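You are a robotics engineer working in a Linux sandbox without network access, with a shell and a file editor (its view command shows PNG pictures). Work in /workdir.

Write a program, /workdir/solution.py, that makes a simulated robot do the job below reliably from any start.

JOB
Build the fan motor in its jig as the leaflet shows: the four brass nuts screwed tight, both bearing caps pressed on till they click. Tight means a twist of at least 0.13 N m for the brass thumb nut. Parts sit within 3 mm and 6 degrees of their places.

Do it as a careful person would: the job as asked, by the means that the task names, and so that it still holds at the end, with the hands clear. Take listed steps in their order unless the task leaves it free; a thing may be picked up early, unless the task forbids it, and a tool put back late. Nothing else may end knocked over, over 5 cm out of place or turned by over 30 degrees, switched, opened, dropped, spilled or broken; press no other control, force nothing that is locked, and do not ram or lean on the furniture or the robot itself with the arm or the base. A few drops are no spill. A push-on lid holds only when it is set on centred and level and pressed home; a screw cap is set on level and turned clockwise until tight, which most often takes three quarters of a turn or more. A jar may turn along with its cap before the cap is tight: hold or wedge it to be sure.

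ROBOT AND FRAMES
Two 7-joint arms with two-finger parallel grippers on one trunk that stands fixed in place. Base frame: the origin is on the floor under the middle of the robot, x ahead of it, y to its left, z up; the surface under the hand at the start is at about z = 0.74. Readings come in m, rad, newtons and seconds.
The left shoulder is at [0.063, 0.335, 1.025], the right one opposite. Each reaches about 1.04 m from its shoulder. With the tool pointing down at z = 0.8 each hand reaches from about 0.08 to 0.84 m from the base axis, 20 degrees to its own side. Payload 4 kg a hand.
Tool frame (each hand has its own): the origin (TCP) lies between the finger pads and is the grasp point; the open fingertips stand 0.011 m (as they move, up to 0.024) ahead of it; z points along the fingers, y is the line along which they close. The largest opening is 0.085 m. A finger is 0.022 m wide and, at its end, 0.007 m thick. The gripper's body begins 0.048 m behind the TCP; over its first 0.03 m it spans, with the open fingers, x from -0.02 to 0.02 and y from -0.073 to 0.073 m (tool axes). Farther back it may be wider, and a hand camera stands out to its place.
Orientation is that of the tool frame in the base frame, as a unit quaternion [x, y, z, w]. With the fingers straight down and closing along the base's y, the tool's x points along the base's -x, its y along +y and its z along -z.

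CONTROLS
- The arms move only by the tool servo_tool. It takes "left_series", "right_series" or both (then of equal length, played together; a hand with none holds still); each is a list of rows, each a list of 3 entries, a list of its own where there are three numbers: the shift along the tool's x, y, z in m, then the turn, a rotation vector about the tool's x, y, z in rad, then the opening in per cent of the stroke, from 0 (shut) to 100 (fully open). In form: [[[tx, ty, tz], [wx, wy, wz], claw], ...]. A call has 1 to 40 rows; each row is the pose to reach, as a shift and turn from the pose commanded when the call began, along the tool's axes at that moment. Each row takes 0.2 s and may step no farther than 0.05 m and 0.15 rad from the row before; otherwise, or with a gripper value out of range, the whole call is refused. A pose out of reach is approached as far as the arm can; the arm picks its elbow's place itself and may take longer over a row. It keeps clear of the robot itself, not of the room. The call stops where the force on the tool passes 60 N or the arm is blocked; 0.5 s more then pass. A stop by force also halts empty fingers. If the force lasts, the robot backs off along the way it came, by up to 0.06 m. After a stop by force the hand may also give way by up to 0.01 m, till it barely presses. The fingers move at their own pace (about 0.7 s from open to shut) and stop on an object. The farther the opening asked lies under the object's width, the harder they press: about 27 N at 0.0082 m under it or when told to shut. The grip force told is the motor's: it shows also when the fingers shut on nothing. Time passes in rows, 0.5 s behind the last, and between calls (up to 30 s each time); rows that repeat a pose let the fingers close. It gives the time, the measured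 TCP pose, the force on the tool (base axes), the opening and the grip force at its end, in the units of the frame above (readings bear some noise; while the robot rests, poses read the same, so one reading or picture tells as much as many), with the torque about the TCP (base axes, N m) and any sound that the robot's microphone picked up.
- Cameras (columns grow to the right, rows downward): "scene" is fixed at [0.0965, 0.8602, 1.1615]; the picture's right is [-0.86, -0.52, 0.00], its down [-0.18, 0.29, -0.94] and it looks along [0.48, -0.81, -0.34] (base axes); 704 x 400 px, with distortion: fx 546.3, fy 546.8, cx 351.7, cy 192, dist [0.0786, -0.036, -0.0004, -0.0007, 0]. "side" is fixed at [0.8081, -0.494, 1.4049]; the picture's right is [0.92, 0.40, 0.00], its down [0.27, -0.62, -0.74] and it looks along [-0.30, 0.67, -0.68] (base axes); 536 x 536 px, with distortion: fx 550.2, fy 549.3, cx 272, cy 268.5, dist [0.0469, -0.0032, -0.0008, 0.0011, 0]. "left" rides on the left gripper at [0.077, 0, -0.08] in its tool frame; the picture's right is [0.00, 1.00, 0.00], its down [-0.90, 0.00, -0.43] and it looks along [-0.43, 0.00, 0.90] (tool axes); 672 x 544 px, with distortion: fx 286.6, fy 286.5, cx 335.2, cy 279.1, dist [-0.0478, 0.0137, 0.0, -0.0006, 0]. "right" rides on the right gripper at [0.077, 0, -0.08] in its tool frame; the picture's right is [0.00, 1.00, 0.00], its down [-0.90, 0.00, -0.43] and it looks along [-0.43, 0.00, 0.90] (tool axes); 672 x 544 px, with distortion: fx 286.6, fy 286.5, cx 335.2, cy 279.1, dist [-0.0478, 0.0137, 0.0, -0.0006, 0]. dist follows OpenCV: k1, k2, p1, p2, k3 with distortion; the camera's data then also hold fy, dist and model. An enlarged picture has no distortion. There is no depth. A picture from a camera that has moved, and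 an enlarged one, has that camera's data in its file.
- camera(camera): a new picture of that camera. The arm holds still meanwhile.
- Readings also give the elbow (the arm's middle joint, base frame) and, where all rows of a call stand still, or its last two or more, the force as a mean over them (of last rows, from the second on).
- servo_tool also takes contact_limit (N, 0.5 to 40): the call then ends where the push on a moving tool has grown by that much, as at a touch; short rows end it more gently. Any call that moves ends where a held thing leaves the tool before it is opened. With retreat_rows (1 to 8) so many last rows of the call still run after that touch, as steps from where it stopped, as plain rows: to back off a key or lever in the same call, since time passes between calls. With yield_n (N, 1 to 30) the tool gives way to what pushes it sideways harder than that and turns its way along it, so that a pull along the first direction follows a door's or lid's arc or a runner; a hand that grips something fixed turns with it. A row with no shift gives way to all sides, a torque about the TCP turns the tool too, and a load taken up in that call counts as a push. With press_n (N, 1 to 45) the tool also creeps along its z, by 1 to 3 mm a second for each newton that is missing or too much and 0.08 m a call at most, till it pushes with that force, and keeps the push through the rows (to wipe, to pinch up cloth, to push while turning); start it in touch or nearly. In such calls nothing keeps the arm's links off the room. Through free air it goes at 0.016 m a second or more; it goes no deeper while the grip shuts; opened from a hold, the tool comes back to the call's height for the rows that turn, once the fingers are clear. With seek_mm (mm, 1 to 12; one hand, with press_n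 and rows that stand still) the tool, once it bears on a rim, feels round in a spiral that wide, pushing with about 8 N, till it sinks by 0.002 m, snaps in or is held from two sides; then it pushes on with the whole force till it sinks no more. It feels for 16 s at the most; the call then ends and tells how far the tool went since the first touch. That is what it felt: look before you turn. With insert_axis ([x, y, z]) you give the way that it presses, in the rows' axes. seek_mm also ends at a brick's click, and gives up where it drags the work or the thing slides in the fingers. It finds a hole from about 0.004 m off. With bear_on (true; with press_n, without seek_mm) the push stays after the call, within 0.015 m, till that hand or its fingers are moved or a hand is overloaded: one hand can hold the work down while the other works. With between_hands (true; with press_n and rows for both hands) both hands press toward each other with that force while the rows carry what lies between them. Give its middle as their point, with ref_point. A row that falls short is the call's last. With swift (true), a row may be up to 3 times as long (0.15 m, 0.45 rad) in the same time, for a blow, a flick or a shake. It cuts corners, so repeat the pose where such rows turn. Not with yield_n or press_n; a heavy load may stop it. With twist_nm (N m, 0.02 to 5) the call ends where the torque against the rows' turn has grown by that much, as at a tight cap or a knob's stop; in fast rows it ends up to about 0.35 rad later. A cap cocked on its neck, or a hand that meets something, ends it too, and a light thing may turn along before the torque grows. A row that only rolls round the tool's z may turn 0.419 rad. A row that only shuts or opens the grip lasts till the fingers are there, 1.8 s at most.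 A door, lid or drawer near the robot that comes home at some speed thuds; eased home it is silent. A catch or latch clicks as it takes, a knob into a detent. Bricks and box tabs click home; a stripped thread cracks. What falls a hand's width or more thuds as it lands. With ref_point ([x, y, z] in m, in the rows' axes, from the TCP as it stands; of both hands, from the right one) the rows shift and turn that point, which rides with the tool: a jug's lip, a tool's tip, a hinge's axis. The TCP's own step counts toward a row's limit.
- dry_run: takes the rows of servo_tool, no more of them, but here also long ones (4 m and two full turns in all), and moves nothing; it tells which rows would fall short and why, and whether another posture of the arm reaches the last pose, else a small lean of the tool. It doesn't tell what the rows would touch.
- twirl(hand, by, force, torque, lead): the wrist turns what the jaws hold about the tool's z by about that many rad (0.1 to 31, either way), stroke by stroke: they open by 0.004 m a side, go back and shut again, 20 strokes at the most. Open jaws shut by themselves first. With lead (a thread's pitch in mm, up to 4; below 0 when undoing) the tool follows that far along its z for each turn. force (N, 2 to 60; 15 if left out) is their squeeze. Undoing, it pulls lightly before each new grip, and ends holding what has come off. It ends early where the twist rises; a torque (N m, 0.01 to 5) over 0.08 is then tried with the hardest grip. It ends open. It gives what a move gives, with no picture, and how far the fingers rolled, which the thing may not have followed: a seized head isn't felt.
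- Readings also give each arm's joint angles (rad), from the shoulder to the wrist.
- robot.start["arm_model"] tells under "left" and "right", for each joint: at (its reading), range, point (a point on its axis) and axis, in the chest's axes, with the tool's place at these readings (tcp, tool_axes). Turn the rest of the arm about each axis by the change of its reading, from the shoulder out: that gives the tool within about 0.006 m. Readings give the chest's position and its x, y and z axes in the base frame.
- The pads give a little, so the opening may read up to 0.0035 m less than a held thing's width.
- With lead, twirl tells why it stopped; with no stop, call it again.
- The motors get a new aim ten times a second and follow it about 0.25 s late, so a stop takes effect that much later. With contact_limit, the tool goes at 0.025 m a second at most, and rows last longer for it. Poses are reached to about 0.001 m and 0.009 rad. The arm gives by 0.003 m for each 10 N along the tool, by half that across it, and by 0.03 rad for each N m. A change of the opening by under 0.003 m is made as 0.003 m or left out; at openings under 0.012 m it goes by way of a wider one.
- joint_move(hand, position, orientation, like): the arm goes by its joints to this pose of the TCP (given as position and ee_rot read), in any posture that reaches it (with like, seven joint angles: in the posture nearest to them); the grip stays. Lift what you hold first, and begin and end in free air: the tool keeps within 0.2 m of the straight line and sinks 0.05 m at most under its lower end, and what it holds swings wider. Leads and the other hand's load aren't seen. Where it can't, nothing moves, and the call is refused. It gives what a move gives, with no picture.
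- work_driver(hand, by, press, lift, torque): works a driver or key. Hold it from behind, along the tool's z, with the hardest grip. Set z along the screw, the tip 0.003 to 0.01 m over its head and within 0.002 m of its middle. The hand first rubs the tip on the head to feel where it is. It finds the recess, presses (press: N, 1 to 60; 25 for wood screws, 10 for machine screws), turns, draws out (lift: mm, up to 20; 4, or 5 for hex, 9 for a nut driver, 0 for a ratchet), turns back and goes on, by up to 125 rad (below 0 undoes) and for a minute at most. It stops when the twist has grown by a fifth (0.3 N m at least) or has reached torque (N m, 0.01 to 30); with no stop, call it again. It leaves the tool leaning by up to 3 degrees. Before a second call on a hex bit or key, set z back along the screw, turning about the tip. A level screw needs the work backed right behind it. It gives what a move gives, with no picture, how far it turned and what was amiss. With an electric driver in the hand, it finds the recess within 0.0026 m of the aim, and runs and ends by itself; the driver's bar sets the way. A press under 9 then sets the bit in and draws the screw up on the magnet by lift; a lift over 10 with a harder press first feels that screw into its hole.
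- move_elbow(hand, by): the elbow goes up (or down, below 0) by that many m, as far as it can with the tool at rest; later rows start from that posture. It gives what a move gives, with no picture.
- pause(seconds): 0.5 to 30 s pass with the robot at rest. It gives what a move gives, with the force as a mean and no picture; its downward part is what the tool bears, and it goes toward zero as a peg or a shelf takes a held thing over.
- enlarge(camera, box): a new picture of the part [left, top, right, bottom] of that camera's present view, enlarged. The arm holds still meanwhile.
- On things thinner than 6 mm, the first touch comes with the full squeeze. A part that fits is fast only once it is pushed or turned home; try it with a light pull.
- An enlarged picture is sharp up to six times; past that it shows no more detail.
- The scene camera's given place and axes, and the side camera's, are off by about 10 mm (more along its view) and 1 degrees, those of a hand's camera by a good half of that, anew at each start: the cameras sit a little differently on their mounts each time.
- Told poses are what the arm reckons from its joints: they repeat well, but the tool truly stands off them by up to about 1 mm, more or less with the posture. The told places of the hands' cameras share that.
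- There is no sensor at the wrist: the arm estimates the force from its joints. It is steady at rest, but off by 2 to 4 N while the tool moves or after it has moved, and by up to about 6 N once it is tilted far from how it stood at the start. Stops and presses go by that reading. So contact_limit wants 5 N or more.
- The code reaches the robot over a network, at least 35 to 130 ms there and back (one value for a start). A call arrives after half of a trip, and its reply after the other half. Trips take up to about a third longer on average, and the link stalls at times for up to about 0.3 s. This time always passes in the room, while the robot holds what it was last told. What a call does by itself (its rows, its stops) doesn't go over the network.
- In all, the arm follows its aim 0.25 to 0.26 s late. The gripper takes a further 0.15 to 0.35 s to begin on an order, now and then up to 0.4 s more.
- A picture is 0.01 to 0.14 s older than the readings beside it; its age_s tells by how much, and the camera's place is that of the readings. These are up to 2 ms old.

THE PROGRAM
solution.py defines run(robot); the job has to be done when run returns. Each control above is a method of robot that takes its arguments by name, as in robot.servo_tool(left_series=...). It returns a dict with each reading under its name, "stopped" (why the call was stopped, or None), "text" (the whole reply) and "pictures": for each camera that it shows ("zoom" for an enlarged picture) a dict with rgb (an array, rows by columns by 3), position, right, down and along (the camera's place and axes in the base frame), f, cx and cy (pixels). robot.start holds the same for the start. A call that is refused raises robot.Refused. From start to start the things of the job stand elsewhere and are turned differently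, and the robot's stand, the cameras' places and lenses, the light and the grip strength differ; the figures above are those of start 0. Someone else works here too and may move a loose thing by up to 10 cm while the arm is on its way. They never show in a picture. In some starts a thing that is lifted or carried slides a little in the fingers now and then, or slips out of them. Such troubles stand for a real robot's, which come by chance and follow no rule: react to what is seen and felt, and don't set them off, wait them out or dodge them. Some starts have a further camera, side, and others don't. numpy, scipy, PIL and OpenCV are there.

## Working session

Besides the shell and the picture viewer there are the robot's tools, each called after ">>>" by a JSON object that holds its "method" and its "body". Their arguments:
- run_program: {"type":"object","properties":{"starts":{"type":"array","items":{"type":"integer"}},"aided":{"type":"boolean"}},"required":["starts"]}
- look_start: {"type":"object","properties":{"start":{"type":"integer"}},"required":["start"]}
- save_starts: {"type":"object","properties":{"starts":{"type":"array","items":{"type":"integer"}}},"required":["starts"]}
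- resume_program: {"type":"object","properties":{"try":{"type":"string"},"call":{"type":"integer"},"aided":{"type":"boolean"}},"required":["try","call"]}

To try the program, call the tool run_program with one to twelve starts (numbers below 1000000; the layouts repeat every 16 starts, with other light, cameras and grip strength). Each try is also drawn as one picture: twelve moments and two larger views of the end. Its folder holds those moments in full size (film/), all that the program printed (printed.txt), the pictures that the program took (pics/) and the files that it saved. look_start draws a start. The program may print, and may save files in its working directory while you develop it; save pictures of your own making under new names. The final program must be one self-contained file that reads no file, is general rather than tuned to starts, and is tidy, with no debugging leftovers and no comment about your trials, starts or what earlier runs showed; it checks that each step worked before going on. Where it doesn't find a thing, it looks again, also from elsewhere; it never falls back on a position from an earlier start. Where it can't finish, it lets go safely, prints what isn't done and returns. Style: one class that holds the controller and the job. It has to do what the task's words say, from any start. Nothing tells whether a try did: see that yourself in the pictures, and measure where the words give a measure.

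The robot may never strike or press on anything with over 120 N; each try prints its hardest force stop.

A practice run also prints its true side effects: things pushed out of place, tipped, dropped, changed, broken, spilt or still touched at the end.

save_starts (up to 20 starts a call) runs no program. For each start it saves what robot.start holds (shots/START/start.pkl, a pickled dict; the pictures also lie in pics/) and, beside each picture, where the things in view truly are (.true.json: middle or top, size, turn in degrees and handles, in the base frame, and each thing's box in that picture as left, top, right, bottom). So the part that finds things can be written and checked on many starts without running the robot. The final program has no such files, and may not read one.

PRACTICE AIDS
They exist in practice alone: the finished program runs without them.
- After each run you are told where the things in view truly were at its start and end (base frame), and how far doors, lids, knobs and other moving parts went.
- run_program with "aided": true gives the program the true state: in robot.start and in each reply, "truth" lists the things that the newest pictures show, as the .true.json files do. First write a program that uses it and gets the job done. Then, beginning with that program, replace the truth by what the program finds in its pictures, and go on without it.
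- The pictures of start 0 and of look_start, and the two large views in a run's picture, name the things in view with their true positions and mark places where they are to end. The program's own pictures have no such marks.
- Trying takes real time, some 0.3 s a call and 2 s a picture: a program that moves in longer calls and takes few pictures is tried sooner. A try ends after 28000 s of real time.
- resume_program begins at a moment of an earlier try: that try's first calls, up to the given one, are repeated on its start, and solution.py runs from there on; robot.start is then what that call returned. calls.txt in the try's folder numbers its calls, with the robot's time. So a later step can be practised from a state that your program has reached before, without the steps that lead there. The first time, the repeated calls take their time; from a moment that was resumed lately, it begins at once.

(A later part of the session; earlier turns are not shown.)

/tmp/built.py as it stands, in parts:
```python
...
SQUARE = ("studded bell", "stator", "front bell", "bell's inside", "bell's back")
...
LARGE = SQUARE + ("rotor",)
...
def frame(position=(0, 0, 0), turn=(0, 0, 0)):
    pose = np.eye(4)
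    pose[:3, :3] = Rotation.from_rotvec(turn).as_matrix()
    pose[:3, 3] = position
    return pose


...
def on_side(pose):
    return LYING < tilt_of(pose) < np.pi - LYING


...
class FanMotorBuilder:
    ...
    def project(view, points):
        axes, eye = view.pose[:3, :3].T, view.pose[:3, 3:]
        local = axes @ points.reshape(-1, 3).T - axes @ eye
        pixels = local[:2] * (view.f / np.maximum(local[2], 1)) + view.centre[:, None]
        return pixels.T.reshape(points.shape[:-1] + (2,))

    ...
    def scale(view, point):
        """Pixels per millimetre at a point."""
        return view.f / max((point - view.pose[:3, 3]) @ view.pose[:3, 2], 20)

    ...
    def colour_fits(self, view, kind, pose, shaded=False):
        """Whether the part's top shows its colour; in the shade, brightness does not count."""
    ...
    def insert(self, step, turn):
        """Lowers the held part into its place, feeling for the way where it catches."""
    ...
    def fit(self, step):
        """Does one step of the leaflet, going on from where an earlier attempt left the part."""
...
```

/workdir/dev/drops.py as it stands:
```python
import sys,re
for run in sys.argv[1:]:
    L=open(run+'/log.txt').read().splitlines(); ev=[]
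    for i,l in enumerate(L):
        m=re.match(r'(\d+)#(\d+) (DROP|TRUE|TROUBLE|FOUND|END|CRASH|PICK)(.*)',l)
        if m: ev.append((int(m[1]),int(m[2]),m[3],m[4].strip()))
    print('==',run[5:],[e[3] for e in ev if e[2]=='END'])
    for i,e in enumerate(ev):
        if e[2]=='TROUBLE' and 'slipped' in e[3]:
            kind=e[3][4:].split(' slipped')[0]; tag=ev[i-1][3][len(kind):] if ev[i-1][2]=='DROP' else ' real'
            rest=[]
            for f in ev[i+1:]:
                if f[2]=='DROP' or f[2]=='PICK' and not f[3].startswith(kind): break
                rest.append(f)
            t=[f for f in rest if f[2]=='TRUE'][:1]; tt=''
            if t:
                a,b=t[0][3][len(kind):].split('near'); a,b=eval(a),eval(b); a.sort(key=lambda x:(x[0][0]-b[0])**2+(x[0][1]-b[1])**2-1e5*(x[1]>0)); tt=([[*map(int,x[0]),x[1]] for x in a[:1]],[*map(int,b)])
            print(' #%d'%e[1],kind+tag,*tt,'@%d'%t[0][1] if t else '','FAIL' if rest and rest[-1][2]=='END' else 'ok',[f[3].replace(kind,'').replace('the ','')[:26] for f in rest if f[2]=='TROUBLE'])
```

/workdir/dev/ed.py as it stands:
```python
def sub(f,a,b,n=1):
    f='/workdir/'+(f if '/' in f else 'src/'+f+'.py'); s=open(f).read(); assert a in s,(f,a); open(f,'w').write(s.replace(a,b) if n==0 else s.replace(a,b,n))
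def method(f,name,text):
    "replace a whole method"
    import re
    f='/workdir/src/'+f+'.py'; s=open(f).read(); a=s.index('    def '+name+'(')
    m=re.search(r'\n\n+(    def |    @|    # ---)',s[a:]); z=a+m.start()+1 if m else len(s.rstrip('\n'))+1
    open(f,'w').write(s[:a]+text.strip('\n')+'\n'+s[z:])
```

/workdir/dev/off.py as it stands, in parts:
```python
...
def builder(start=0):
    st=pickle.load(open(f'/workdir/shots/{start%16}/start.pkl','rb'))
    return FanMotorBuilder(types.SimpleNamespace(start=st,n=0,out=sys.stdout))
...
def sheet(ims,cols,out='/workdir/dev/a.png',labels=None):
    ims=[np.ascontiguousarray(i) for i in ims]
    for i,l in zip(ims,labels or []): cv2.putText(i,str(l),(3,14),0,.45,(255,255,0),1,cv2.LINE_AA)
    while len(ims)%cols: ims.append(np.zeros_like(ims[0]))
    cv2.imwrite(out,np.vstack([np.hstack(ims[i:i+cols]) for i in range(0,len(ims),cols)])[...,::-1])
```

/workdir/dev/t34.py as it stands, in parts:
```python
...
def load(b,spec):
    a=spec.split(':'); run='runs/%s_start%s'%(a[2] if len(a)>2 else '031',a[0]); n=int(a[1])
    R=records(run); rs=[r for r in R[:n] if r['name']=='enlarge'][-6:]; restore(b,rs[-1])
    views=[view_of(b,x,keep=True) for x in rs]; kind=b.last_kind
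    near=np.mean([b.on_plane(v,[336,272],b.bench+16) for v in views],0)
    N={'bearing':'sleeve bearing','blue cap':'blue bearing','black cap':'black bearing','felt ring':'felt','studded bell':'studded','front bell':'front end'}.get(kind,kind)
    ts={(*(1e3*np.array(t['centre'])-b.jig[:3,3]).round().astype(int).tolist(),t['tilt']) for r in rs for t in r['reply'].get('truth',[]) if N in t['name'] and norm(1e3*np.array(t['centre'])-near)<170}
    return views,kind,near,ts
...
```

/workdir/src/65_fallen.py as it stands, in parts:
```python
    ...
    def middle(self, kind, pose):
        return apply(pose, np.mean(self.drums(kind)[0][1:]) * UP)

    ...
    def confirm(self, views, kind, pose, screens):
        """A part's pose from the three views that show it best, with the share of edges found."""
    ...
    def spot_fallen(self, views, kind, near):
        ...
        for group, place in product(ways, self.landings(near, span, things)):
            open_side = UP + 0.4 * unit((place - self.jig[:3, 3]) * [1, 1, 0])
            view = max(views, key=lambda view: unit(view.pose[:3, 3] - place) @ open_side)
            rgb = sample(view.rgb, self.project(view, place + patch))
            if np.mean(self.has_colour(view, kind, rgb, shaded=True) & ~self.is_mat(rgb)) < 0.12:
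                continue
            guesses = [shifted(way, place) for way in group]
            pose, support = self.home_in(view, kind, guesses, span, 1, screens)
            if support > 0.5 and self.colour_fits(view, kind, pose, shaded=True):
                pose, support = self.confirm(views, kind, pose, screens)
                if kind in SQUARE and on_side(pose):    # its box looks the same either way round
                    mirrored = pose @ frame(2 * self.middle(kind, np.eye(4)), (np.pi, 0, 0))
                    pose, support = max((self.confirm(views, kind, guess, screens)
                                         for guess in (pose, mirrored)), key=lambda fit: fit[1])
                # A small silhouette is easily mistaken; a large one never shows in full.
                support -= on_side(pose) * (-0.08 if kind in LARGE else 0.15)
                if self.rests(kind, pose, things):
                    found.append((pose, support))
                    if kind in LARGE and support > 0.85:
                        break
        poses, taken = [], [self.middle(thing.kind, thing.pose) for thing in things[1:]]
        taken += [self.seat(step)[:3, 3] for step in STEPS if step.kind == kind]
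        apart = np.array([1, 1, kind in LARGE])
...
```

>>> {"method": "run_program", "body": {"starts": [340,341,342,343,344,345,346,347,348,349], "aided": true}}

```text
start 340: the program ran to its end; ended at 501 s after 218 calls; force stops 0; side effects: none; picture: runs/037_start340/film.png
truly, at the start (base frame, m): studded end bell middle [0.699, 0.011, 0.78], turned 15.0 degrees; front end bell middle [0.64, -0.396, 0.756], turned 11.0 degrees; sleeve bearing middle [0.535, -0.13, 0.748], turned 113.0 degrees; felt oil ring middle [0.53, 0.005, 0.744], turned 51.0 degrees; sleeve bearing middle [0.704, 0.126, 0.748], turned 143.0 degrees; felt oil ring middle [0.666, -0.203, 0.744], turned 38.0 degrees; wound stator middle [0.481, 0.104, 0.758], turned -94.0 degrees; motor rotor middle [0.6, -0.16, 0.799], turned -93.0 degrees; nylon spacer middle [0.485, -0.103, 0.745], turned 144.0 degrees; thrust ring middle [0.619, 0.015, 0.744], turned -134.0 degrees; oil slinger middle [0.601, -0.059, 0.744], turned -75.0 degrees; blue bearing cap middle [0.719, 0.192, 0.745], turned 79.0 degrees; black bearing cap middle [0.733, -0.215, 0.745], turned 29.0 degrees; brass thumb nut middle [0.721, -0.416, 0.745], turned -122.0 degrees; brass thumb nut middle [0.756, -0.144, 0.745], turned 0.0 degrees; brass thumb nut middle [0.772, -0.075, 0.745], turned -110.0 degrees
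truly, at the end (base frame, m): studded end bell middle [0.681, -0.119, 0.796], turned 0.0 degrees; front end bell middle [0.64, -0.396, 0.756], turned 11.0 degrees; sleeve bearing middle [0.681, -0.119, 0.768], turned 102.0 degrees; felt oil ring middle [0.665, -0.113, 0.772], turned -133.0 degrees; sleeve bearing middle [0.704, 0.126, 0.748], turned 143.0 degrees; felt oil ring middle [0.666, -0.203, 0.744], turned 38.0 degrees; wound stator middle [0.481, 0.104, 0.758], turned -94.0 degrees; motor rotor middle [0.6, -0.16, 0.799], turned -93.0 degrees; nylon spacer middle [0.485, -0.103, 0.745], turned 144.0 degrees; thrust ring middle [0.619, 0.015, 0.744], turned -134.0 degrees; oil slinger middle [0.601, -0.059, 0.744], turned -75.0 degrees; blue bearing cap middle [0.719, 0.192, 0.745], turned 79.0 degrees; black bearing cap middle [0.733, -0.215, 0.745], turned 29.0 degrees; brass thumb nut middle [0.721, -0.416, 0.745], turned -122.0 degrees; brass thumb nut middle [0.756, -0.144, 0.745], turned 0.0 degrees; brass thumb nut middle [0.772, -0.075, 0.745], turned -110.0 degrees

start 341: the program ran to its end; ended at 1367 s after 564 calls; force stops 0; side effects: none; picture: runs/037_start341/film.png
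truly, at the start (base frame, m): studded end bell middle [0.772, 0.169, 0.78], turned -26.0 degrees; front end bell middle [0.725, -0.155, 0.756], turned 165.0 degrees; sleeve bearing middle [0.612, 0.064, 0.748], turned 126.0 degrees; felt oil ring middle [0.547, -0.018, 0.744], turned -60.0 degrees; sleeve bearing middle [0.776, -0.049, 0.748], turned -27.0 degrees; felt oil ring middle [0.526, 0.076, 0.744], turned 114.0 degrees; wound stator middle [0.593, 0.21, 0.758], turned -77.0 degrees; motor rotor middle [0.623, -0.276, 0.799], turned -96.0 degrees; nylon spacer middle [0.436, 0.092, 0.745], turned -104.0 degrees; thrust ring middle [0.685, 0.282, 0.744], turned -118.0 degrees; oil slinger middle [0.519, 0.175, 0.744], turned -93.0 degrees; blue bearing cap middle [0.734, 0.325, 0.745], turned 140.0 degrees; black bearing cap middle [0.763, -0.315, 0.745], turned -163.0 degrees; brass thumb nut middle [0.546, -0.302, 0.745], turned -164.0 degrees; brass thumb nut middle [0.446, -0.053, 0.745], turned 21.0 degrees; brass thumb nut middle [0.519, -0.245, 0.745], turned 55.0 degrees
truly, at the end (base frame, m): studded end bell middle [0.631, -0.021, 0.796], turned 0.0 degrees; front end bell middle [0.725, -0.155, 0.756], turned 165.0 degrees; sleeve bearing middle [0.527, 0.165, 0.748], turned 115.0 degrees; felt oil ring middle [0.63, -0.021, 0.773], turned -60.0 degrees; sleeve bearing middle [0.63, -0.021, 0.768], turned 29.0 degrees; felt oil ring middle [0.526, 0.076, 0.744], turned 114.0 degrees; wound stator middle [0.631, -0.021, 0.794], turned 0.0 degrees; motor rotor middle [0.617, -0.088, 0.786], turned -74.0 degrees; nylon spacer middle [0.436, 0.092, 0.745], turned -104.0 degrees; thrust ring middle [0.685, 0.282, 0.744], turned -118.0 degrees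; oil slinger middle [0.517, 0.178, 0.744], turned -93.0 degrees; blue bearing cap middle [0.631, -0.021, 0.774], turned 138.0 degrees; black bearing cap middle [0.763, -0.315, 0.745], turned -163.0 degrees; brass thumb nut middle [0.546, -0.302, 0.745], turned -164.0 degrees; brass thumb nut middle [0.446, -0.053, 0.745], turned 21.0 degrees; brass thumb nut middle [0.519, -0.245, 0.745], turned 55.0 degrees

start 342: the program ran to its end; ended at 1325 s after 539 calls; force stops 0; side effects: none; picture: runs/037_start342/film.png
truly, at the start (base frame, m): studded end bell middle [0.561, 0.169, 0.78], turned 11.0 degrees; front end bell middle [0.777, -0.053, 0.756], turned 50.0 degrees; sleeve bearing middle [0.589, -0.049, 0.748], turned -10.0 degrees; felt oil ring middle [0.706, 0.121, 0.744], turned 132.0 degrees; sleeve bearing middle [0.653, 0.152, 0.748], turned 83.0 degrees; felt oil ring middle [0.512, 0.051, 0.744], turned -83.0 degrees; wound stator middle [0.804, 0.313, 0.758], turned -90.0 degrees; motor rotor middle [0.582, 0.017, 0.799], turned -169.0 degrees; nylon spacer middle [0.515, 0.273, 0.745], turned 60.0 degrees; thrust ring middle [0.628, 0.269, 0.744], turned -17.0 degrees; oil slinger middle [0.719, 0.338, 0.744], turned 0.0 degrees; blue bearing cap middle [0.497, -0.181, 0.745], turned 19.0 degrees; black bearing cap middle [0.832, -0.207, 0.745], turned -100.0 degrees; brass thumb nut middle [0.532, -0.127, 0.745], turned -54.0 degrees; brass thumb nut middle [0.521, -0.025, 0.745], turned -6.0 degrees; brass thumb nut middle [0.701, -0.202, 0.745], turned -93.0 degrees
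truly, at the end (base frame, m): studded end bell middle [0.68, 0.03, 0.796], turned 0.0 degrees; front end bell middle [0.777, -0.053, 0.756], turned 50.0 degrees; sleeve bearing middle [0.589, -0.049, 0.748], turned -10.0 degrees; felt oil ring middle [0.706, 0.121, 0.744], turned 132.0 degrees; sleeve bearing middle [0.681, 0.031, 0.768], turned 88.0 degrees; felt oil ring middle [0.681, 0.03, 0.773], turned -23.0 degrees; wound stator middle [0.681, 0.03, 0.794], turned -90.0 degrees; motor rotor middle [0.696, 0.028, 0.816], turned -95.0 degrees; nylon spacer middle [0.515, 0.273, 0.745], turned 60.0 degrees; thrust ring middle [0.628, 0.269, 0.744], turned -17.0 degrees; oil slinger middle [0.719, 0.338, 0.744], turned 0.0 degrees; blue bearing cap middle [0.68, 0.03, 0.774], turned 16.0 degrees; black bearing cap middle [0.832, -0.207, 0.745], turned -100.0 degrees; brass thumb nut middle [0.532, -0.127, 0.745], turned -53.0 degrees; brass thumb nut middle [0.521, -0.025, 0.745], turned -6.0 degrees; brass thumb nut middle [0.701, -0.202, 0.745], turned -93.0 degrees

start 343: the program ran to its end; ended at 1416 s after 760 calls; force stops 0; side effects: none; picture: runs/037_start343/film.png
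truly, at the start (base frame, m): studded end bell middle [0.744, 0.1, 0.78], turned -103.0 degrees; front end bell middle [0.749, -0.363, 0.756], turned -156.0 degrees; sleeve bearing middle [0.76, -0.02, 0.748], turned 105.0 degrees; felt oil ring middle [0.674, -0.028, 0.744], turned -132.0 degrees; sleeve bearing middle [0.584, -0.151, 0.748], turned -28.0 degrees; felt oil ring middle [0.924, -0.354, 0.744], turned 160.0 degrees; wound stator middle [0.533, 0.025, 0.758], turned -159.0 degrees; motor rotor middle [0.509, -0.371, 0.799], turned -141.0 degrees; nylon spacer middle [0.817, 0.198, 0.745], turned -57.0 degrees; thrust ring middle [0.615, 0.059, 0.744], turned 26.0 degrees; oil slinger middle [0.674, 0.032, 0.744], turned 91.0 degrees; blue bearing cap middle [0.509, 0.191, 0.745], turned 65.0 degrees; black bearing cap middle [0.544, -0.224, 0.745], turned 93.0 degrees; brass thumb nut middle [0.608, -0.191, 0.745], turned 46.0 degrees; brass thumb nut middle [0.583, -0.104, 0.745], turned 143.0 degrees; brass thumb nut middle [0.715, -0.203, 0.745], turned 178.0 degrees
truly, at the end (base frame, m): studded end bell middle [0.68, -0.119, 0.796], turned -91.0 degrees; front end bell middle [0.68, -0.119, 0.818], turned 179.0 degrees; sleeve bearing middle [0.68, -0.119, 0.834], turned 103.0 degrees; felt oil ring middle [0.68, -0.119, 0.773], turned -166.0 degrees; sleeve bearing middle [0.68, -0.119, 0.768], turned -84.0 degrees; felt oil ring middle [0.68, -0.118, 0.839], turned 175.0 degrees; wound stator middle [0.68, -0.119, 0.794], turned 179.0 degrees; motor rotor middle [0.68, -0.119, 0.807], turned -119.0 degrees; nylon spacer middle [0.68, -0.119, 0.809], turned -82.0 degrees; thrust ring middle [0.68, -0.118, 0.817], turned 14.0 degrees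; oil slinger middle [0.679, -0.119, 0.849], turned -6.0 degrees; blue bearing cap middle [0.68, -0.119, 0.774], turned 14.0 degrees; black bearing cap middle [0.68, -0.119, 0.84], turned 89.0 degrees; brass thumb nut middle [0.651, -0.09, 0.836], turned 16.0 degrees; brass thumb nut middle [0.709, -0.091, 0.836], turned 142.0 degrees; brass thumb nut middle [0.708, -0.149, 0.836], turned -114.0 degrees

start 344: the program ran to its end; ended at 1300 s after 698 calls; force stops 0; side effects: none; picture: runs/037_start344/film.png
truly, at the start (base frame, m): studded end bell middle [0.624, 0.043, 0.78], turned -116.0 degrees; front end bell middle [0.605, -0.181, 0.756], turned 105.0 degrees; sleeve bearing middle [0.378, 0.153, 0.748], turned 99.0 degrees; felt oil ring middle [0.5, 0.233, 0.744], turned 27.0 degrees; sleeve bearing middle [0.424, -0.071, 0.748], turned -98.0 degrees; felt oil ring middle [0.402, -0.147, 0.744], turned -69.0 degrees; wound stator middle [0.509, 0.154, 0.758], turned 11.0 degrees; motor rotor middle [0.61, -0.381, 0.799], turned -40.0 degrees; nylon spacer middle [0.403, 0.28, 0.745], turned 166.0 degrees; thrust ring middle [0.55, 0.251, 0.744], turned 100.0 degrees; oil slinger middle [0.447, 0.029, 0.744], turned -66.0 degrees; blue bearing cap middle [0.309, 0.073, 0.745], turned 128.0 degrees; black bearing cap middle [0.345, -0.116, 0.745], turned 52.0 degrees; brass thumb nut middle [0.632, -0.268, 0.745], turned -121.0 degrees; brass thumb nut middle [0.42, -0.303, 0.745], turned -91.0 degrees; brass thumb nut middle [0.393, -0.018, 0.745], turned 84.0 degrees
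truly, at the end (base frame, m): studded end bell middle [0.53, -0.07, 0.796], turned -90.0 degrees; front end bell middle [0.53, -0.071, 0.818], turned 180.0 degrees; sleeve bearing middle [0.53, -0.071, 0.834], turned -6.0 degrees; felt oil ring middle [0.53, -0.071, 0.839], turned -5.0 degrees; sleeve bearing middle [0.53, -0.071, 0.768], turned -120.0 degrees; felt oil ring middle [0.53, -0.071, 0.773], turned -105.0 degrees; wound stator middle [0.53, -0.071, 0.794], turned 0.0 degrees; motor rotor middle [0.53, -0.071, 0.807], turned -6.0 degrees; nylon spacer middle [0.531, -0.071, 0.809], turned 132.0 degrees; thrust ring middle [0.53, -0.071, 0.817], turned 56.0 degrees; oil slinger middle [0.531, -0.071, 0.849], turned -78.0 degrees; blue bearing cap middle [0.53, -0.07, 0.774], turned 75.0 degrees; black bearing cap middle [0.53, -0.071, 0.84], turned 60.0 degrees; brass thumb nut middle [0.501, -0.099, 0.836], turned -115.0 degrees; brass thumb nut middle [0.559, -0.099, 0.836], turned -60.0 degrees; brass thumb nut middle [0.501, -0.041, 0.836], turned 91.0 degrees

start 345: the program ran to its end; ended at 876 s after 515 calls; force stops 0; side effects: mo stator is still touched; picture: runs/037_start345/film.png
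truly, at the start (base frame, m): studded end bell middle [0.732, 0.271, 0.78], turned 80.0 degrees; front end bell middle [0.597, 0.102, 0.756], turned -95.0 degrees; sleeve bearing middle [0.623, 0.267, 0.748], turned -29.0 degrees; felt oil ring middle [0.463, -0.018, 0.744], turned -146.0 degrees; sleeve bearing middle [0.497, -0.108, 0.748], turned -151.0 degrees; felt oil ring middle [0.721, 0.052, 0.744], turned 30.0 degrees; wound stator middle [0.482, 0.074, 0.758], turned -117.0 degrees; motor rotor middle [0.511, -0.288, 0.799], turned 44.0 degrees; nylon spacer middle [0.425, 0.174, 0.745], turned 126.0 degrees; thrust ring middle [0.381, -0.052, 0.744], turned 40.0 degrees; oil slinger middle [0.393, 0.264, 0.744], turned -34.0 degrees; blue bearing cap middle [0.491, 0.272, 0.745], turned -106.0 degrees; black bearing cap middle [0.642, -0.103, 0.745], turned 33.0 degrees; brass thumb nut middle [0.426, -0.072, 0.745], turned -171.0 degrees; brass thumb nut middle [0.711, -0.159, 0.745], turned 145.0 degrees; brass thumb nut middle [0.612, -0.161, 0.745], turned 89.0 degrees
truly, at the end (base frame, m): studded end bell middle [0.58, -0.019, 0.796], turned 89.0 degrees; front end bell middle [0.597, 0.102, 0.756], turned -95.0 degrees; sleeve bearing middle [0.623, 0.267, 0.748], turned -29.0 degrees; felt oil ring middle [0.581, -0.019, 0.773], turned -121.0 degrees; sleeve bearing middle [0.58, -0.019, 0.768], turned -122.0 degrees; felt oil ring middle [0.721, 0.052, 0.744], turned 30.0 degrees; wound stator middle [0.191, -0.01, 0.08], turned 114.0 degrees; motor rotor middle [0.511, -0.288, 0.799], turned 44.0 degrees; nylon spacer middle [0.425, 0.174, 0.745], turned 126.0 degrees; thrust ring middle [0.381, -0.052, 0.744], turned 40.0 degrees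; oil slinger middle [0.393, 0.264, 0.744], turned -34.0 degrees; blue bearing cap middle [0.58, -0.019, 0.774], turned -98.0 degrees; black bearing cap middle [0.642, -0.103, 0.745], turned 33.0 degrees; brass thumb nut middle [0.426, -0.072, 0.745], turned -171.0 degrees; brass thumb nut middle [0.711, -0.159, 0.745], turned 145.0 degrees; brass thumb nut middle [0.612, -0.161, 0.745], turned 89.0 degrees

start 346: the program ran to its end; ended at 1665 s after 894 calls; force stops 0; side effects: none; picture: runs/037_start346/film.png
truly, at the start (base frame, m): studded end bell middle [0.628, 0.123, 0.78], turned 99.0 degrees; front end bell middle [0.607, -0.174, 0.756], turned -63.0 degrees; sleeve bearing middle [0.405, -0.059, 0.748], turned -81.0 degrees; felt oil ring middle [0.364, 0.027, 0.744], turned -40.0 degrees; sleeve bearing middle [0.431, -0.103, 0.748], turned 53.0 degrees; felt oil ring middle [0.339, -0.202, 0.744], turned 118.0 degrees; wound stator middle [0.371, 0.216, 0.758], turned -91.0 degrees; motor rotor middle [0.612, -0.027, 0.799], turned -57.0 degrees; nylon spacer middle [0.521, 0.095, 0.745], turned -168.0 degrees; thrust ring middle [0.418, 0.043, 0.744], turned 117.0 degrees; oil slinger middle [0.503, 0.145, 0.744], turned 171.0 degrees; blue bearing cap middle [0.641, 0.261, 0.745], turned 155.0 degrees; black bearing cap middle [0.402, -0.201, 0.745], turned 110.0 degrees; brass thumb nut middle [0.331, -0.05, 0.745], turned -143.0 degrees; brass thumb nut middle [0.333, -0.114, 0.745], turned 132.0 degrees; brass thumb nut middle [0.352, -0.297, 0.745], turned 180.0 degrees
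truly, at the end (base frame, m): studded end bell middle [0.53, -0.02, 0.796], turned 90.0 degrees; front end bell middle [0.529, -0.02, 0.818], turned -90.0 degrees; sleeve bearing middle [0.529, -0.019, 0.834], turned -90.0 degrees; felt oil ring middle [0.529, -0.02, 0.839], turned -27.0 degrees; sleeve bearing middle [0.529, -0.02, 0.768], turned 30.0 degrees; felt oil ring middle [0.529, -0.02, 0.773], turned 97.0 degrees; wound stator middle [0.529, -0.02, 0.794], turned -90.0 degrees; motor rotor middle [0.529, -0.019, 0.807], turned -38.0 degrees; nylon spacer middle [0.529, -0.019, 0.809], turned 168.0 degrees; thrust ring middle [0.529, -0.019, 0.817], turned 108.0 degrees; oil slinger middle [0.529, -0.019, 0.849], turned 160.0 degrees; blue bearing cap middle [0.53, -0.02, 0.774], turned 165.0 degrees; black bearing cap middle [0.529, -0.02, 0.84], turned 114.0 degrees; brass thumb nut middle [0.5, -0.049, 0.836], turned -142.0 degrees; brass thumb nut middle [0.559, 0.009, 0.836], turned 131.0 degrees; brass thumb nut middle [0.558, -0.049, 0.836], turned -111.0 degrees

start 347: the program ran to its end; ended at 636 s after 306 calls; force stops 0; side effects: none; picture: runs/037_start347/film.png
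truly, at the start (base frame, m): studded end bell middle [0.559, 0.229, 0.78], turned -166.0 degrees; front end bell middle [0.641, -0.249, 0.756], turned -176.0 degrees; sleeve bearing middle [0.385, -0.002, 0.748], turned 96.0 degrees; felt oil ring middle [0.664, -0.058, 0.744], turned 26.0 degrees; sleeve bearing middle [0.446, 0.274, 0.748], turned 74.0 degrees; felt oil ring middle [0.664, 0.163, 0.744], turned 180.0 degrees; wound stator middle [0.616, 0.336, 0.758], turned 167.0 degrees; motor rotor middle [0.405, -0.172, 0.799], turned 75.0 degrees; nylon spacer middle [0.459, 0.082, 0.745], turned 139.0 degrees; thrust ring middle [0.436, 0.221, 0.744], turned 116.0 degrees; oil slinger middle [0.481, 0.195, 0.744], turned 18.0 degrees; blue bearing cap middle [0.515, 0.372, 0.745], turned 105.0 degrees; black bearing cap middle [0.441, 0.138, 0.745], turned -88.0 degrees; brass thumb nut middle [0.559, -0.154, 0.745], turned -5.0 degrees; brass thumb nut middle [0.731, 0.079, 0.745], turned -8.0 degrees; brass thumb nut middle [0.512, -0.193, 0.745], turned -37.0 degrees
truly, at the end (base frame, m): studded end bell middle [0.58, 0.08, 0.796], turned -89.0 degrees; front end bell middle [0.641, -0.249, 0.756], turned -176.0 degrees; sleeve bearing middle [0.58, 0.08, 0.768], turned 131.0 degrees; felt oil ring middle [0.572, 0.056, 0.772], turned -17.0 degrees; sleeve bearing middle [0.446, 0.274, 0.748], turned 74.0 degrees; felt oil ring middle [0.664, 0.163, 0.744], turned 180.0 degrees; wound stator middle [0.616, 0.336, 0.758], turned 167.0 degrees; motor rotor middle [0.405, -0.172, 0.799], turned 75.0 degrees; nylon spacer middle [0.459, 0.082, 0.745], turned 139.0 degrees; thrust ring middle [0.436, 0.221, 0.744], turned 116.0 degrees; oil slinger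 middle [0.481, 0.195, 0.744], turned 18.0 degrees; blue bearing cap middle [0.515, 0.372, 0.745], turned 105.0 degrees; black bearing cap middle [0.441, 0.138, 0.745], turned -88.0 degrees; brass thumb nut middle [0.559, -0.154, 0.745], turned -5.0 degrees; brass thumb nut middle [0.731, 0.079, 0.745], turned -8.0 degrees; brass thumb nut middle [0.512, -0.193, 0.745], turned -37.0 degrees

start 348: the program ran to its end; ended at 1112 s after 373 calls; force stops 0; side effects: none; picture: runs/037_start348/film.png
truly, at the start (base frame, m): studded end bell middle [0.548, 0.051, 0.78], turned -82.0 degrees; front end bell middle [0.565, -0.343, 0.756], turned 109.0 degrees; sleeve bearing middle [0.611, -0.209, 0.748], turned -164.0 degrees; felt oil ring middle [0.72, 0.1, 0.744], turned 169.0 degrees; sleeve bearing middle [0.689, -0.138, 0.748], turned -28.0 degrees; felt oil ring middle [0.421, 0.109, 0.744], turned 21.0 degrees; wound stator middle [0.551, 0.223, 0.758], turned -156.0 degrees; motor rotor middle [0.434, -0.059, 0.799], turned 2.0 degrees; nylon spacer middle [0.396, 0.017, 0.745], turned 50.0 degrees; thrust ring middle [0.49, 0.14, 0.744], turned 152.0 degrees; oil slinger middle [0.622, 0.045, 0.744], turned -41.0 degrees; blue bearing cap middle [0.49, -0.102, 0.745], turned -173.0 degrees; black bearing cap middle [0.433, -0.229, 0.745], turned 76.0 degrees; brass thumb nut middle [0.481, -0.155, 0.745], turned -94.0 degrees; brass thumb nut middle [0.383, -0.244, 0.745], turned 77.0 degrees; brass thumb nut middle [0.716, -0.204, 0.745], turned 103.0 degrees
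truly, at the end (base frame, m): studded end bell middle [0.536, 0.042, 0.788], turned -77.0 degrees; front end bell middle [0.565, -0.343, 0.756], turned 109.0 degrees; sleeve bearing middle [0.611, -0.209, 0.748], turned -164.0 degrees; felt oil ring middle [0.72, 0.1, 0.744], turned 169.0 degrees; sleeve bearing middle [0.689, -0.138, 0.748], turned -28.0 degrees; felt oil ring middle [0.421, 0.109, 0.744], turned 21.0 degrees; wound stator middle [0.551, 0.223, 0.758], turned -156.0 degrees; motor rotor middle [0.434, -0.059, 0.799], turned 2.0 degrees; nylon spacer middle [0.396, 0.017, 0.745], turned 50.0 degrees; thrust ring middle [0.49, 0.14, 0.744], turned 152.0 degrees; oil slinger middle [0.622, 0.045, 0.744], turned -41.0 degrees; blue bearing cap middle [0.49, -0.102, 0.745], turned -173.0 degrees; black bearing cap middle [0.433, -0.229, 0.745], turned 76.0 degrees; brass thumb nut middle [0.481, -0.155, 0.745], turned -94.0 degrees; brass thumb nut middle [0.383, -0.244, 0.745], turned 77.0 degrees; brass thumb nut middle [0.716, -0.204, 0.745], turned 103.0 degrees

start 349: the program ran to its end; ended at 1418 s after 784 calls; force stops 0; side effects: none; picture: runs/037_start349/film.png
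truly, at the start (base frame, m): studded end bell middle [0.624, 0.049, 0.78], turned 158.0 degrees; front end bell middle [0.718, -0.335, 0.756], turned 81.0 degrees; sleeve bearing middle [0.655, -0.176, 0.748], turned -150.0 degrees; felt oil ring middle [0.485, -0.082, 0.744], turned 23.0 degrees; sleeve bearing middle [0.382, -0.362, 0.748], turned 161.0 degrees; felt oil ring middle [0.496, -0.414, 0.744], turned -71.0 degrees; wound stator middle [0.484, 0.084, 0.758], turned 66.0 degrees; motor rotor middle [0.491, -0.154, 0.799], turned 75.0 degrees; nylon spacer middle [0.577, 0.148, 0.745], turned -166.0 degrees; thrust ring middle [0.702, -0.175, 0.744], turned -52.0 degrees; oil slinger middle [0.643, 0.143, 0.744], turned -75.0 degrees; blue bearing cap middle [0.389, 0.068, 0.745], turned -149.0 degrees; black bearing cap middle [0.41, -0.316, 0.745], turned -116.0 degrees; brass thumb nut middle [0.424, -0.129, 0.745], turned 73.0 degrees; brass thumb nut middle [0.655, -0.434, 0.745], turned -5.0 degrees; brass thumb nut middle [0.38, -0.166, 0.745], turned -7.0 degrees
truly, at the end (base frame, m): studded end bell middle [0.58, -0.12, 0.796], turned 90.0 degrees; front end bell middle [0.58, -0.121, 0.818], turned 90.0 degrees; sleeve bearing middle [0.58, -0.12, 0.834], turned -120.0 degrees; felt oil ring middle [0.58, -0.12, 0.773], turned -23.0 degrees; sleeve bearing middle [0.58, -0.12, 0.768], turned 150.0 degrees; felt oil ring middle [0.58, -0.121, 0.839], turned -30.0 degrees; wound stator middle [0.58, -0.121, 0.794], turned 0.0 degrees; motor rotor middle [0.58, -0.12, 0.807], turned 74.0 degrees; nylon spacer middle [0.58, -0.12, 0.809], turned 159.0 degrees; thrust ring middle [0.581, -0.12, 0.817], turned -42.0 degrees; oil slinger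 middle [0.58, -0.12, 0.849], turned -93.0 degrees; blue bearing cap middle [0.58, -0.12, 0.774], turned 165.0 degrees; black bearing cap middle [0.58, -0.121, 0.84], turned -93.0 degrees; brass thumb nut middle [0.551, -0.091, 0.836], turned 13.0 degrees; brass thumb nut middle [0.609, -0.149, 0.836], turned -45.0 degrees; brass thumb nut middle [0.609, -0.091, 0.836], turned -111.0 degrees
```

```bash
cd /workdir; cp dev/final_034.py solution.py; python3 dev/drops.py runs/037_* | cut -c1-190; grep -l CRASH runs/037_*/log.txt
```

```text
== 037_start340 ['2']
 #116 felt ring 7 11 [[-15, 7, 32, 47]] [-46, 31] @143 FAIL ['fingers did not get round ', 'fingers did not get round ', 'fingers did not get round ']
== 037_start341 ['5']
 #51 studded bell 7 13 [[-53, 74, 57, 16]] [-4, 36] @78 ok []
 #190 stator 7 13 [[-6, 191, 18, 180]] [-37, 48] @217 ok []
 #246 rotor 6 13 [[-13, -68, 46, 42]] [-15, -76] @273 FAIL ['no  stands ready']
== 037_start342 ['5']
 #53 studded bell 0 11 [[-112, 125, 40, 0]] [-109, 122] @82 ok []
 #145 blue cap 3 14 [[-128, -143, 5, 0]] [-112, -122] @172 ok []
 #220 rotor 4 8 [[16, -2, 76, 90]] [-63, -3] @247 FAIL ['no  stands ready']
== 037_start343 ['17']
 #51 studded bell 3 12 [[30, 140, 45, 8]] [15, 107] @78 ok []
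 #144 bearing 0 10 [[-89, -28, 8, 0]] [-96, -31] @171 ok [' is no longer where it was']
 #232 felt ring 5 15 [[-25, 78, 11, 137]] [-9, 73] @259 ok []
 #376 spacer 7 17 [[34, 97, 5, 0]] [44, 114] @403 ok []
 #451 front bell 0 14 [[64, -235, 16, 0]] [55, -211] @478 ok []
 #538 nut real [[-72, -74, 5, 0]] [-73, -71] @566 ok []
 #630 felt ring 2 17 [[0, 0, 33, 180]] [158, -161] @657 ok []
 #710 slinger 3 11 [[-12, 83, 4, 0]] [-8, 81] @737 FAIL []
== 037_start344 ['17']
 #61 studded bell 2 9 [[25, 106, 49, 12]] [11, 42] @88 ok []
 #140 bearing 5 14 [[-57, 107, 8, 90]] [-69, 93] @167 ok []
 #333 thrust ring 4 16 [[9, 181, 4, 0]] [6, 154] @360 ok []
 #424 nut 1 12 [[81, -175, 5, 0]] [55, -142] @451 ok []
 #481 nut 0 8 [[-130, 50, 5, 0]] [-117, 48] @508 ok []
 #536 nut 10 14 [[11, -62, 21, 0]] [-4, -66] @563 ok []
 #591 bearing 2 12 [[61, 95, 8, 0]] [65, 97] @620 ok []
== 037_start345 ['4']
 #51 studded bell 1 16 [[129, 255, 40, 0]] [114, 232] @78 ok []
 #125 felt ring 1 9 [[-93, 1, 5, 0]] [-95, 1] @154 ok []
 #204 stator 4 9 [[-389, 12, -660, 144]] [-62, 38] @231 FAIL ['no  stands ready']
== 037_start346 ['17']
 #144 rotor 2 9 [[135, 7, 22, 90]] [41, 2] @171 ok []
 #305 thrust ring 0 10 [[-111, 61, 5, 0]] [-111, 63] @332 ok []
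 #359 front bell 1 12 [[56, -128, 16, 0]] [57, -128] @386 ok []
 #412 nut 5 14 [[-102, 12, 5, 180]] [-69, 1] @441 ok [' did not take thread, so i']
 #593 nut 6 15 [[-30, -29, 96, 0]] [-85, -72] @620 ok []
 #677 nut 2 16 [[-137, -210, 9, 90]] [-124, -209] @704 ok []
 #826 black cap 1 12 [[-112, -155, 5, 0]] [-92, -120] @853 ok []
== 037_start347 ['2']
 #61 studded bell 2 9 [[-30, 116, 40, 0]] [-31, 61] @88 ok []
 #134 felt ring 7 11 [[-9, -24, 32, 90]] [13, -37] @161 FAIL ['fingers did not get round ', 'fingers did not get round ', 'fingers did not get round ']
== 037_start348 ['0']
 #51 studded bell 1 13 [[-44, 112, 48, 13]] [-32, 112] @80 FAIL ['no  stands ready']
== 037_start349 ['17']
 #68 bearing 4 16 [[-123, -145, 8, 0]] [-113, -133] @95 ok []
 #263 front bell 2 15 [[88, -139, 16, 0]] [84, -149] @290 ok []
 #316 nut 6 13 [[-105, -59, 5, 0]] [-39, 6] @343 ok []
 #390 nut 5 9 [[-128, 36, 5, 180]] [-77, 20] @417 ok [' did not take thread, so i']
 #551 nut 8 15 [[37, -89, 5, 0]] [31, -86] @578 ok []
 #622 felt ring 11 15 [[-13, -17, 102, 15]] [-23, -49] @649 ok []
 #729 slinger 1 15 [[56, 230, 4, 0]] [43, 189] @756 FAIL []
runs/037_start341/log.txt
runs/037_start342/log.txt
runs/037_start345/log.txt
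runs/037_start348/log.txt
```

```bash
cd /workdir && grep -h -A30 CRASH runs/037_*/log.txt | grep -E "Error" | sort | uniq -c; grep -E "fallen|TROUBLE|FOUND" runs/037_start348/log.txt | head -6 | cut -c1-150; python3 dev/t36.py 348:80:037 -44 112 48 4
```

```text
      4     if self.combs>1: raise KeyError('second comb')
      4 KeyError: 'second comb'
100#51 TROUBLE the studded bell slipped out of the fingers
469#188   fallen? studded bell [-13.05, 289.36, 66.73] 1.81 0.53
469#188   fallen? studded bell [-22.01, 275.49, 89.01] 2.03 0.46
779#272   fallen? studded bell [218.59, 228.99, 43.0] 1.51 0.46
779#272   fallen? studded bell [225.91, 229.1, 38.78] 1.67 0.45
880#299   fallen? studded bell [13.0, -265.23, 58.48] 1.33 0.48
studded bell {(-44, 112, 48, 13)}
g14 [  8.  23. -24.] mat 0.14 | [ 2.  1. -9.] 14° 0.42 col [129.67   0.06   1.15] | [  1.  -5. -24.] 14° 0.47 rests False
g0 [-29. -14. -24.] mat 0.17 | [  0.  -2. -19.] 1° 0.33 col [172.97   0.1    1.9 ] | [  1.  -6. -28.] 1° 0.23 rests False
g89 [  8.  23. -15.] mat 0.12 | [10. 28. 27.] 84° 0.26 col [147.65   0.07   1.26] | [ 8. 30. 25.] 84° 0.21 rests True
g89 [-29.  23. -24.] mat 0.06 | [-21.  -7.  18.] 88° 0.33 col [174.21   0.1    1.9 ] | [-23.  -5.  16.] 90° 0.20 rests True
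```

View /workdir/dev/a.png

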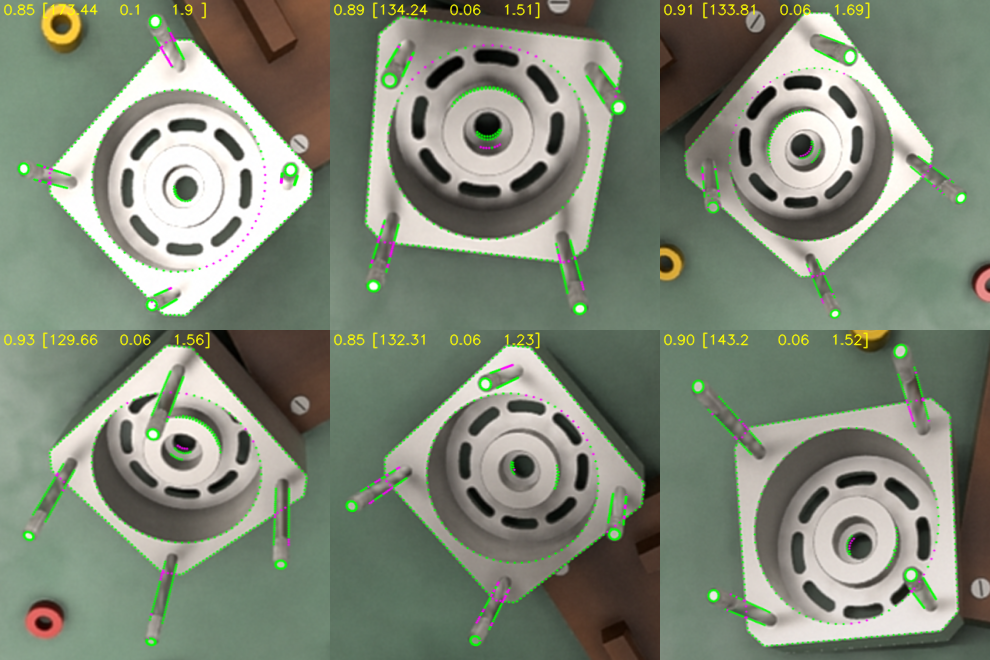

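```bash
cd /workdir && python3 - <<'E'
import sys; sys.path.insert(0,'dev')
from ed import *
sub('65_fallen','''            if support > 0.5 and self.colour_fits(view, kind, pose, shaded=True):
                pose, support = self.confirm(views, kind, pose, screens)
                if kind in SQUARE and on_side(pose):    # its box looks the same either way round
                    mirrored = pose @ frame(2 * self.middle(kind, np.eye(4)), (np.pi, 0, 0))
                    pose, support = max((self.confirm(views, kind, guess, screens)
                                         for guess in (pose, mirrored)), key=lambda fit: fit[1])
''','''            promising = support > (0.36 if kind in LARGE else 0.5)
            if promising and self.colour_fits(view, kind, pose, shaded=True):
                pose, support = self.confirm(views, kind, pose, screens)
                if kind in LARGE and support > 0.3:     # lying, it looks alike either way round
                    mirrored = pose @ frame(2 * self.middle(kind, np.eye(4)), (np.pi, 0, 0))
                    fits = [self.confirm(views, kind, guess, screens)
                            for guess in (pose, mirrored)[:1 + on_side(pose)]]
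                    pose, support = max((pose, support), *fits, key=lambda fit: fit[1])
''')
E
python3 dev/t34.py 348:80:037 341:273:037 342:247:037; python3 - <<'E'
import sys; sys.path.insert(0,'dev')
from t34 import *
ims=[]
for spec,T in (('341:273:037',(-13,-68,46)),('342:247:037',(16,-2,76)),('340:143:037',(-15,7,32)),('347:161:037',(-9,-24,32))):
    b=builder(0); views,kind,near,ts=load(b,spec)
    for v in (views[0],views[3]):
        c=b.project(v,b.jig[:3,3]+np.array([T],float))[0]; s=b.scale(v,b.jig[:3,3]+T)*(80 if kind=='rotor' else 50); k=150/s
        ims.append(cv2.warpAffine(v.rgb,np.array([[k,0,150-k*c[0]],[0,k,150-k*c[1]]]),(300,300),flags=cv2.INTER_CUBIC).clip(0,255).astype('u1'))
sheet(ims,4)
E
```

```text
348:80:037 studded bell {(-44, 112, 48, 13)} |  | n=0 225s
341:273:037 rotor {(-13, -68, 46, 42)} |  | n=0 63s
342:247:037 rotor {(16, -2, 76, 90)} | 3,0,74 94° 0.50; -2,0,70 68° 0.48; 5,2,69 95° 0.48; 53,-76,37 93° 0.46 | n=0 115s
```

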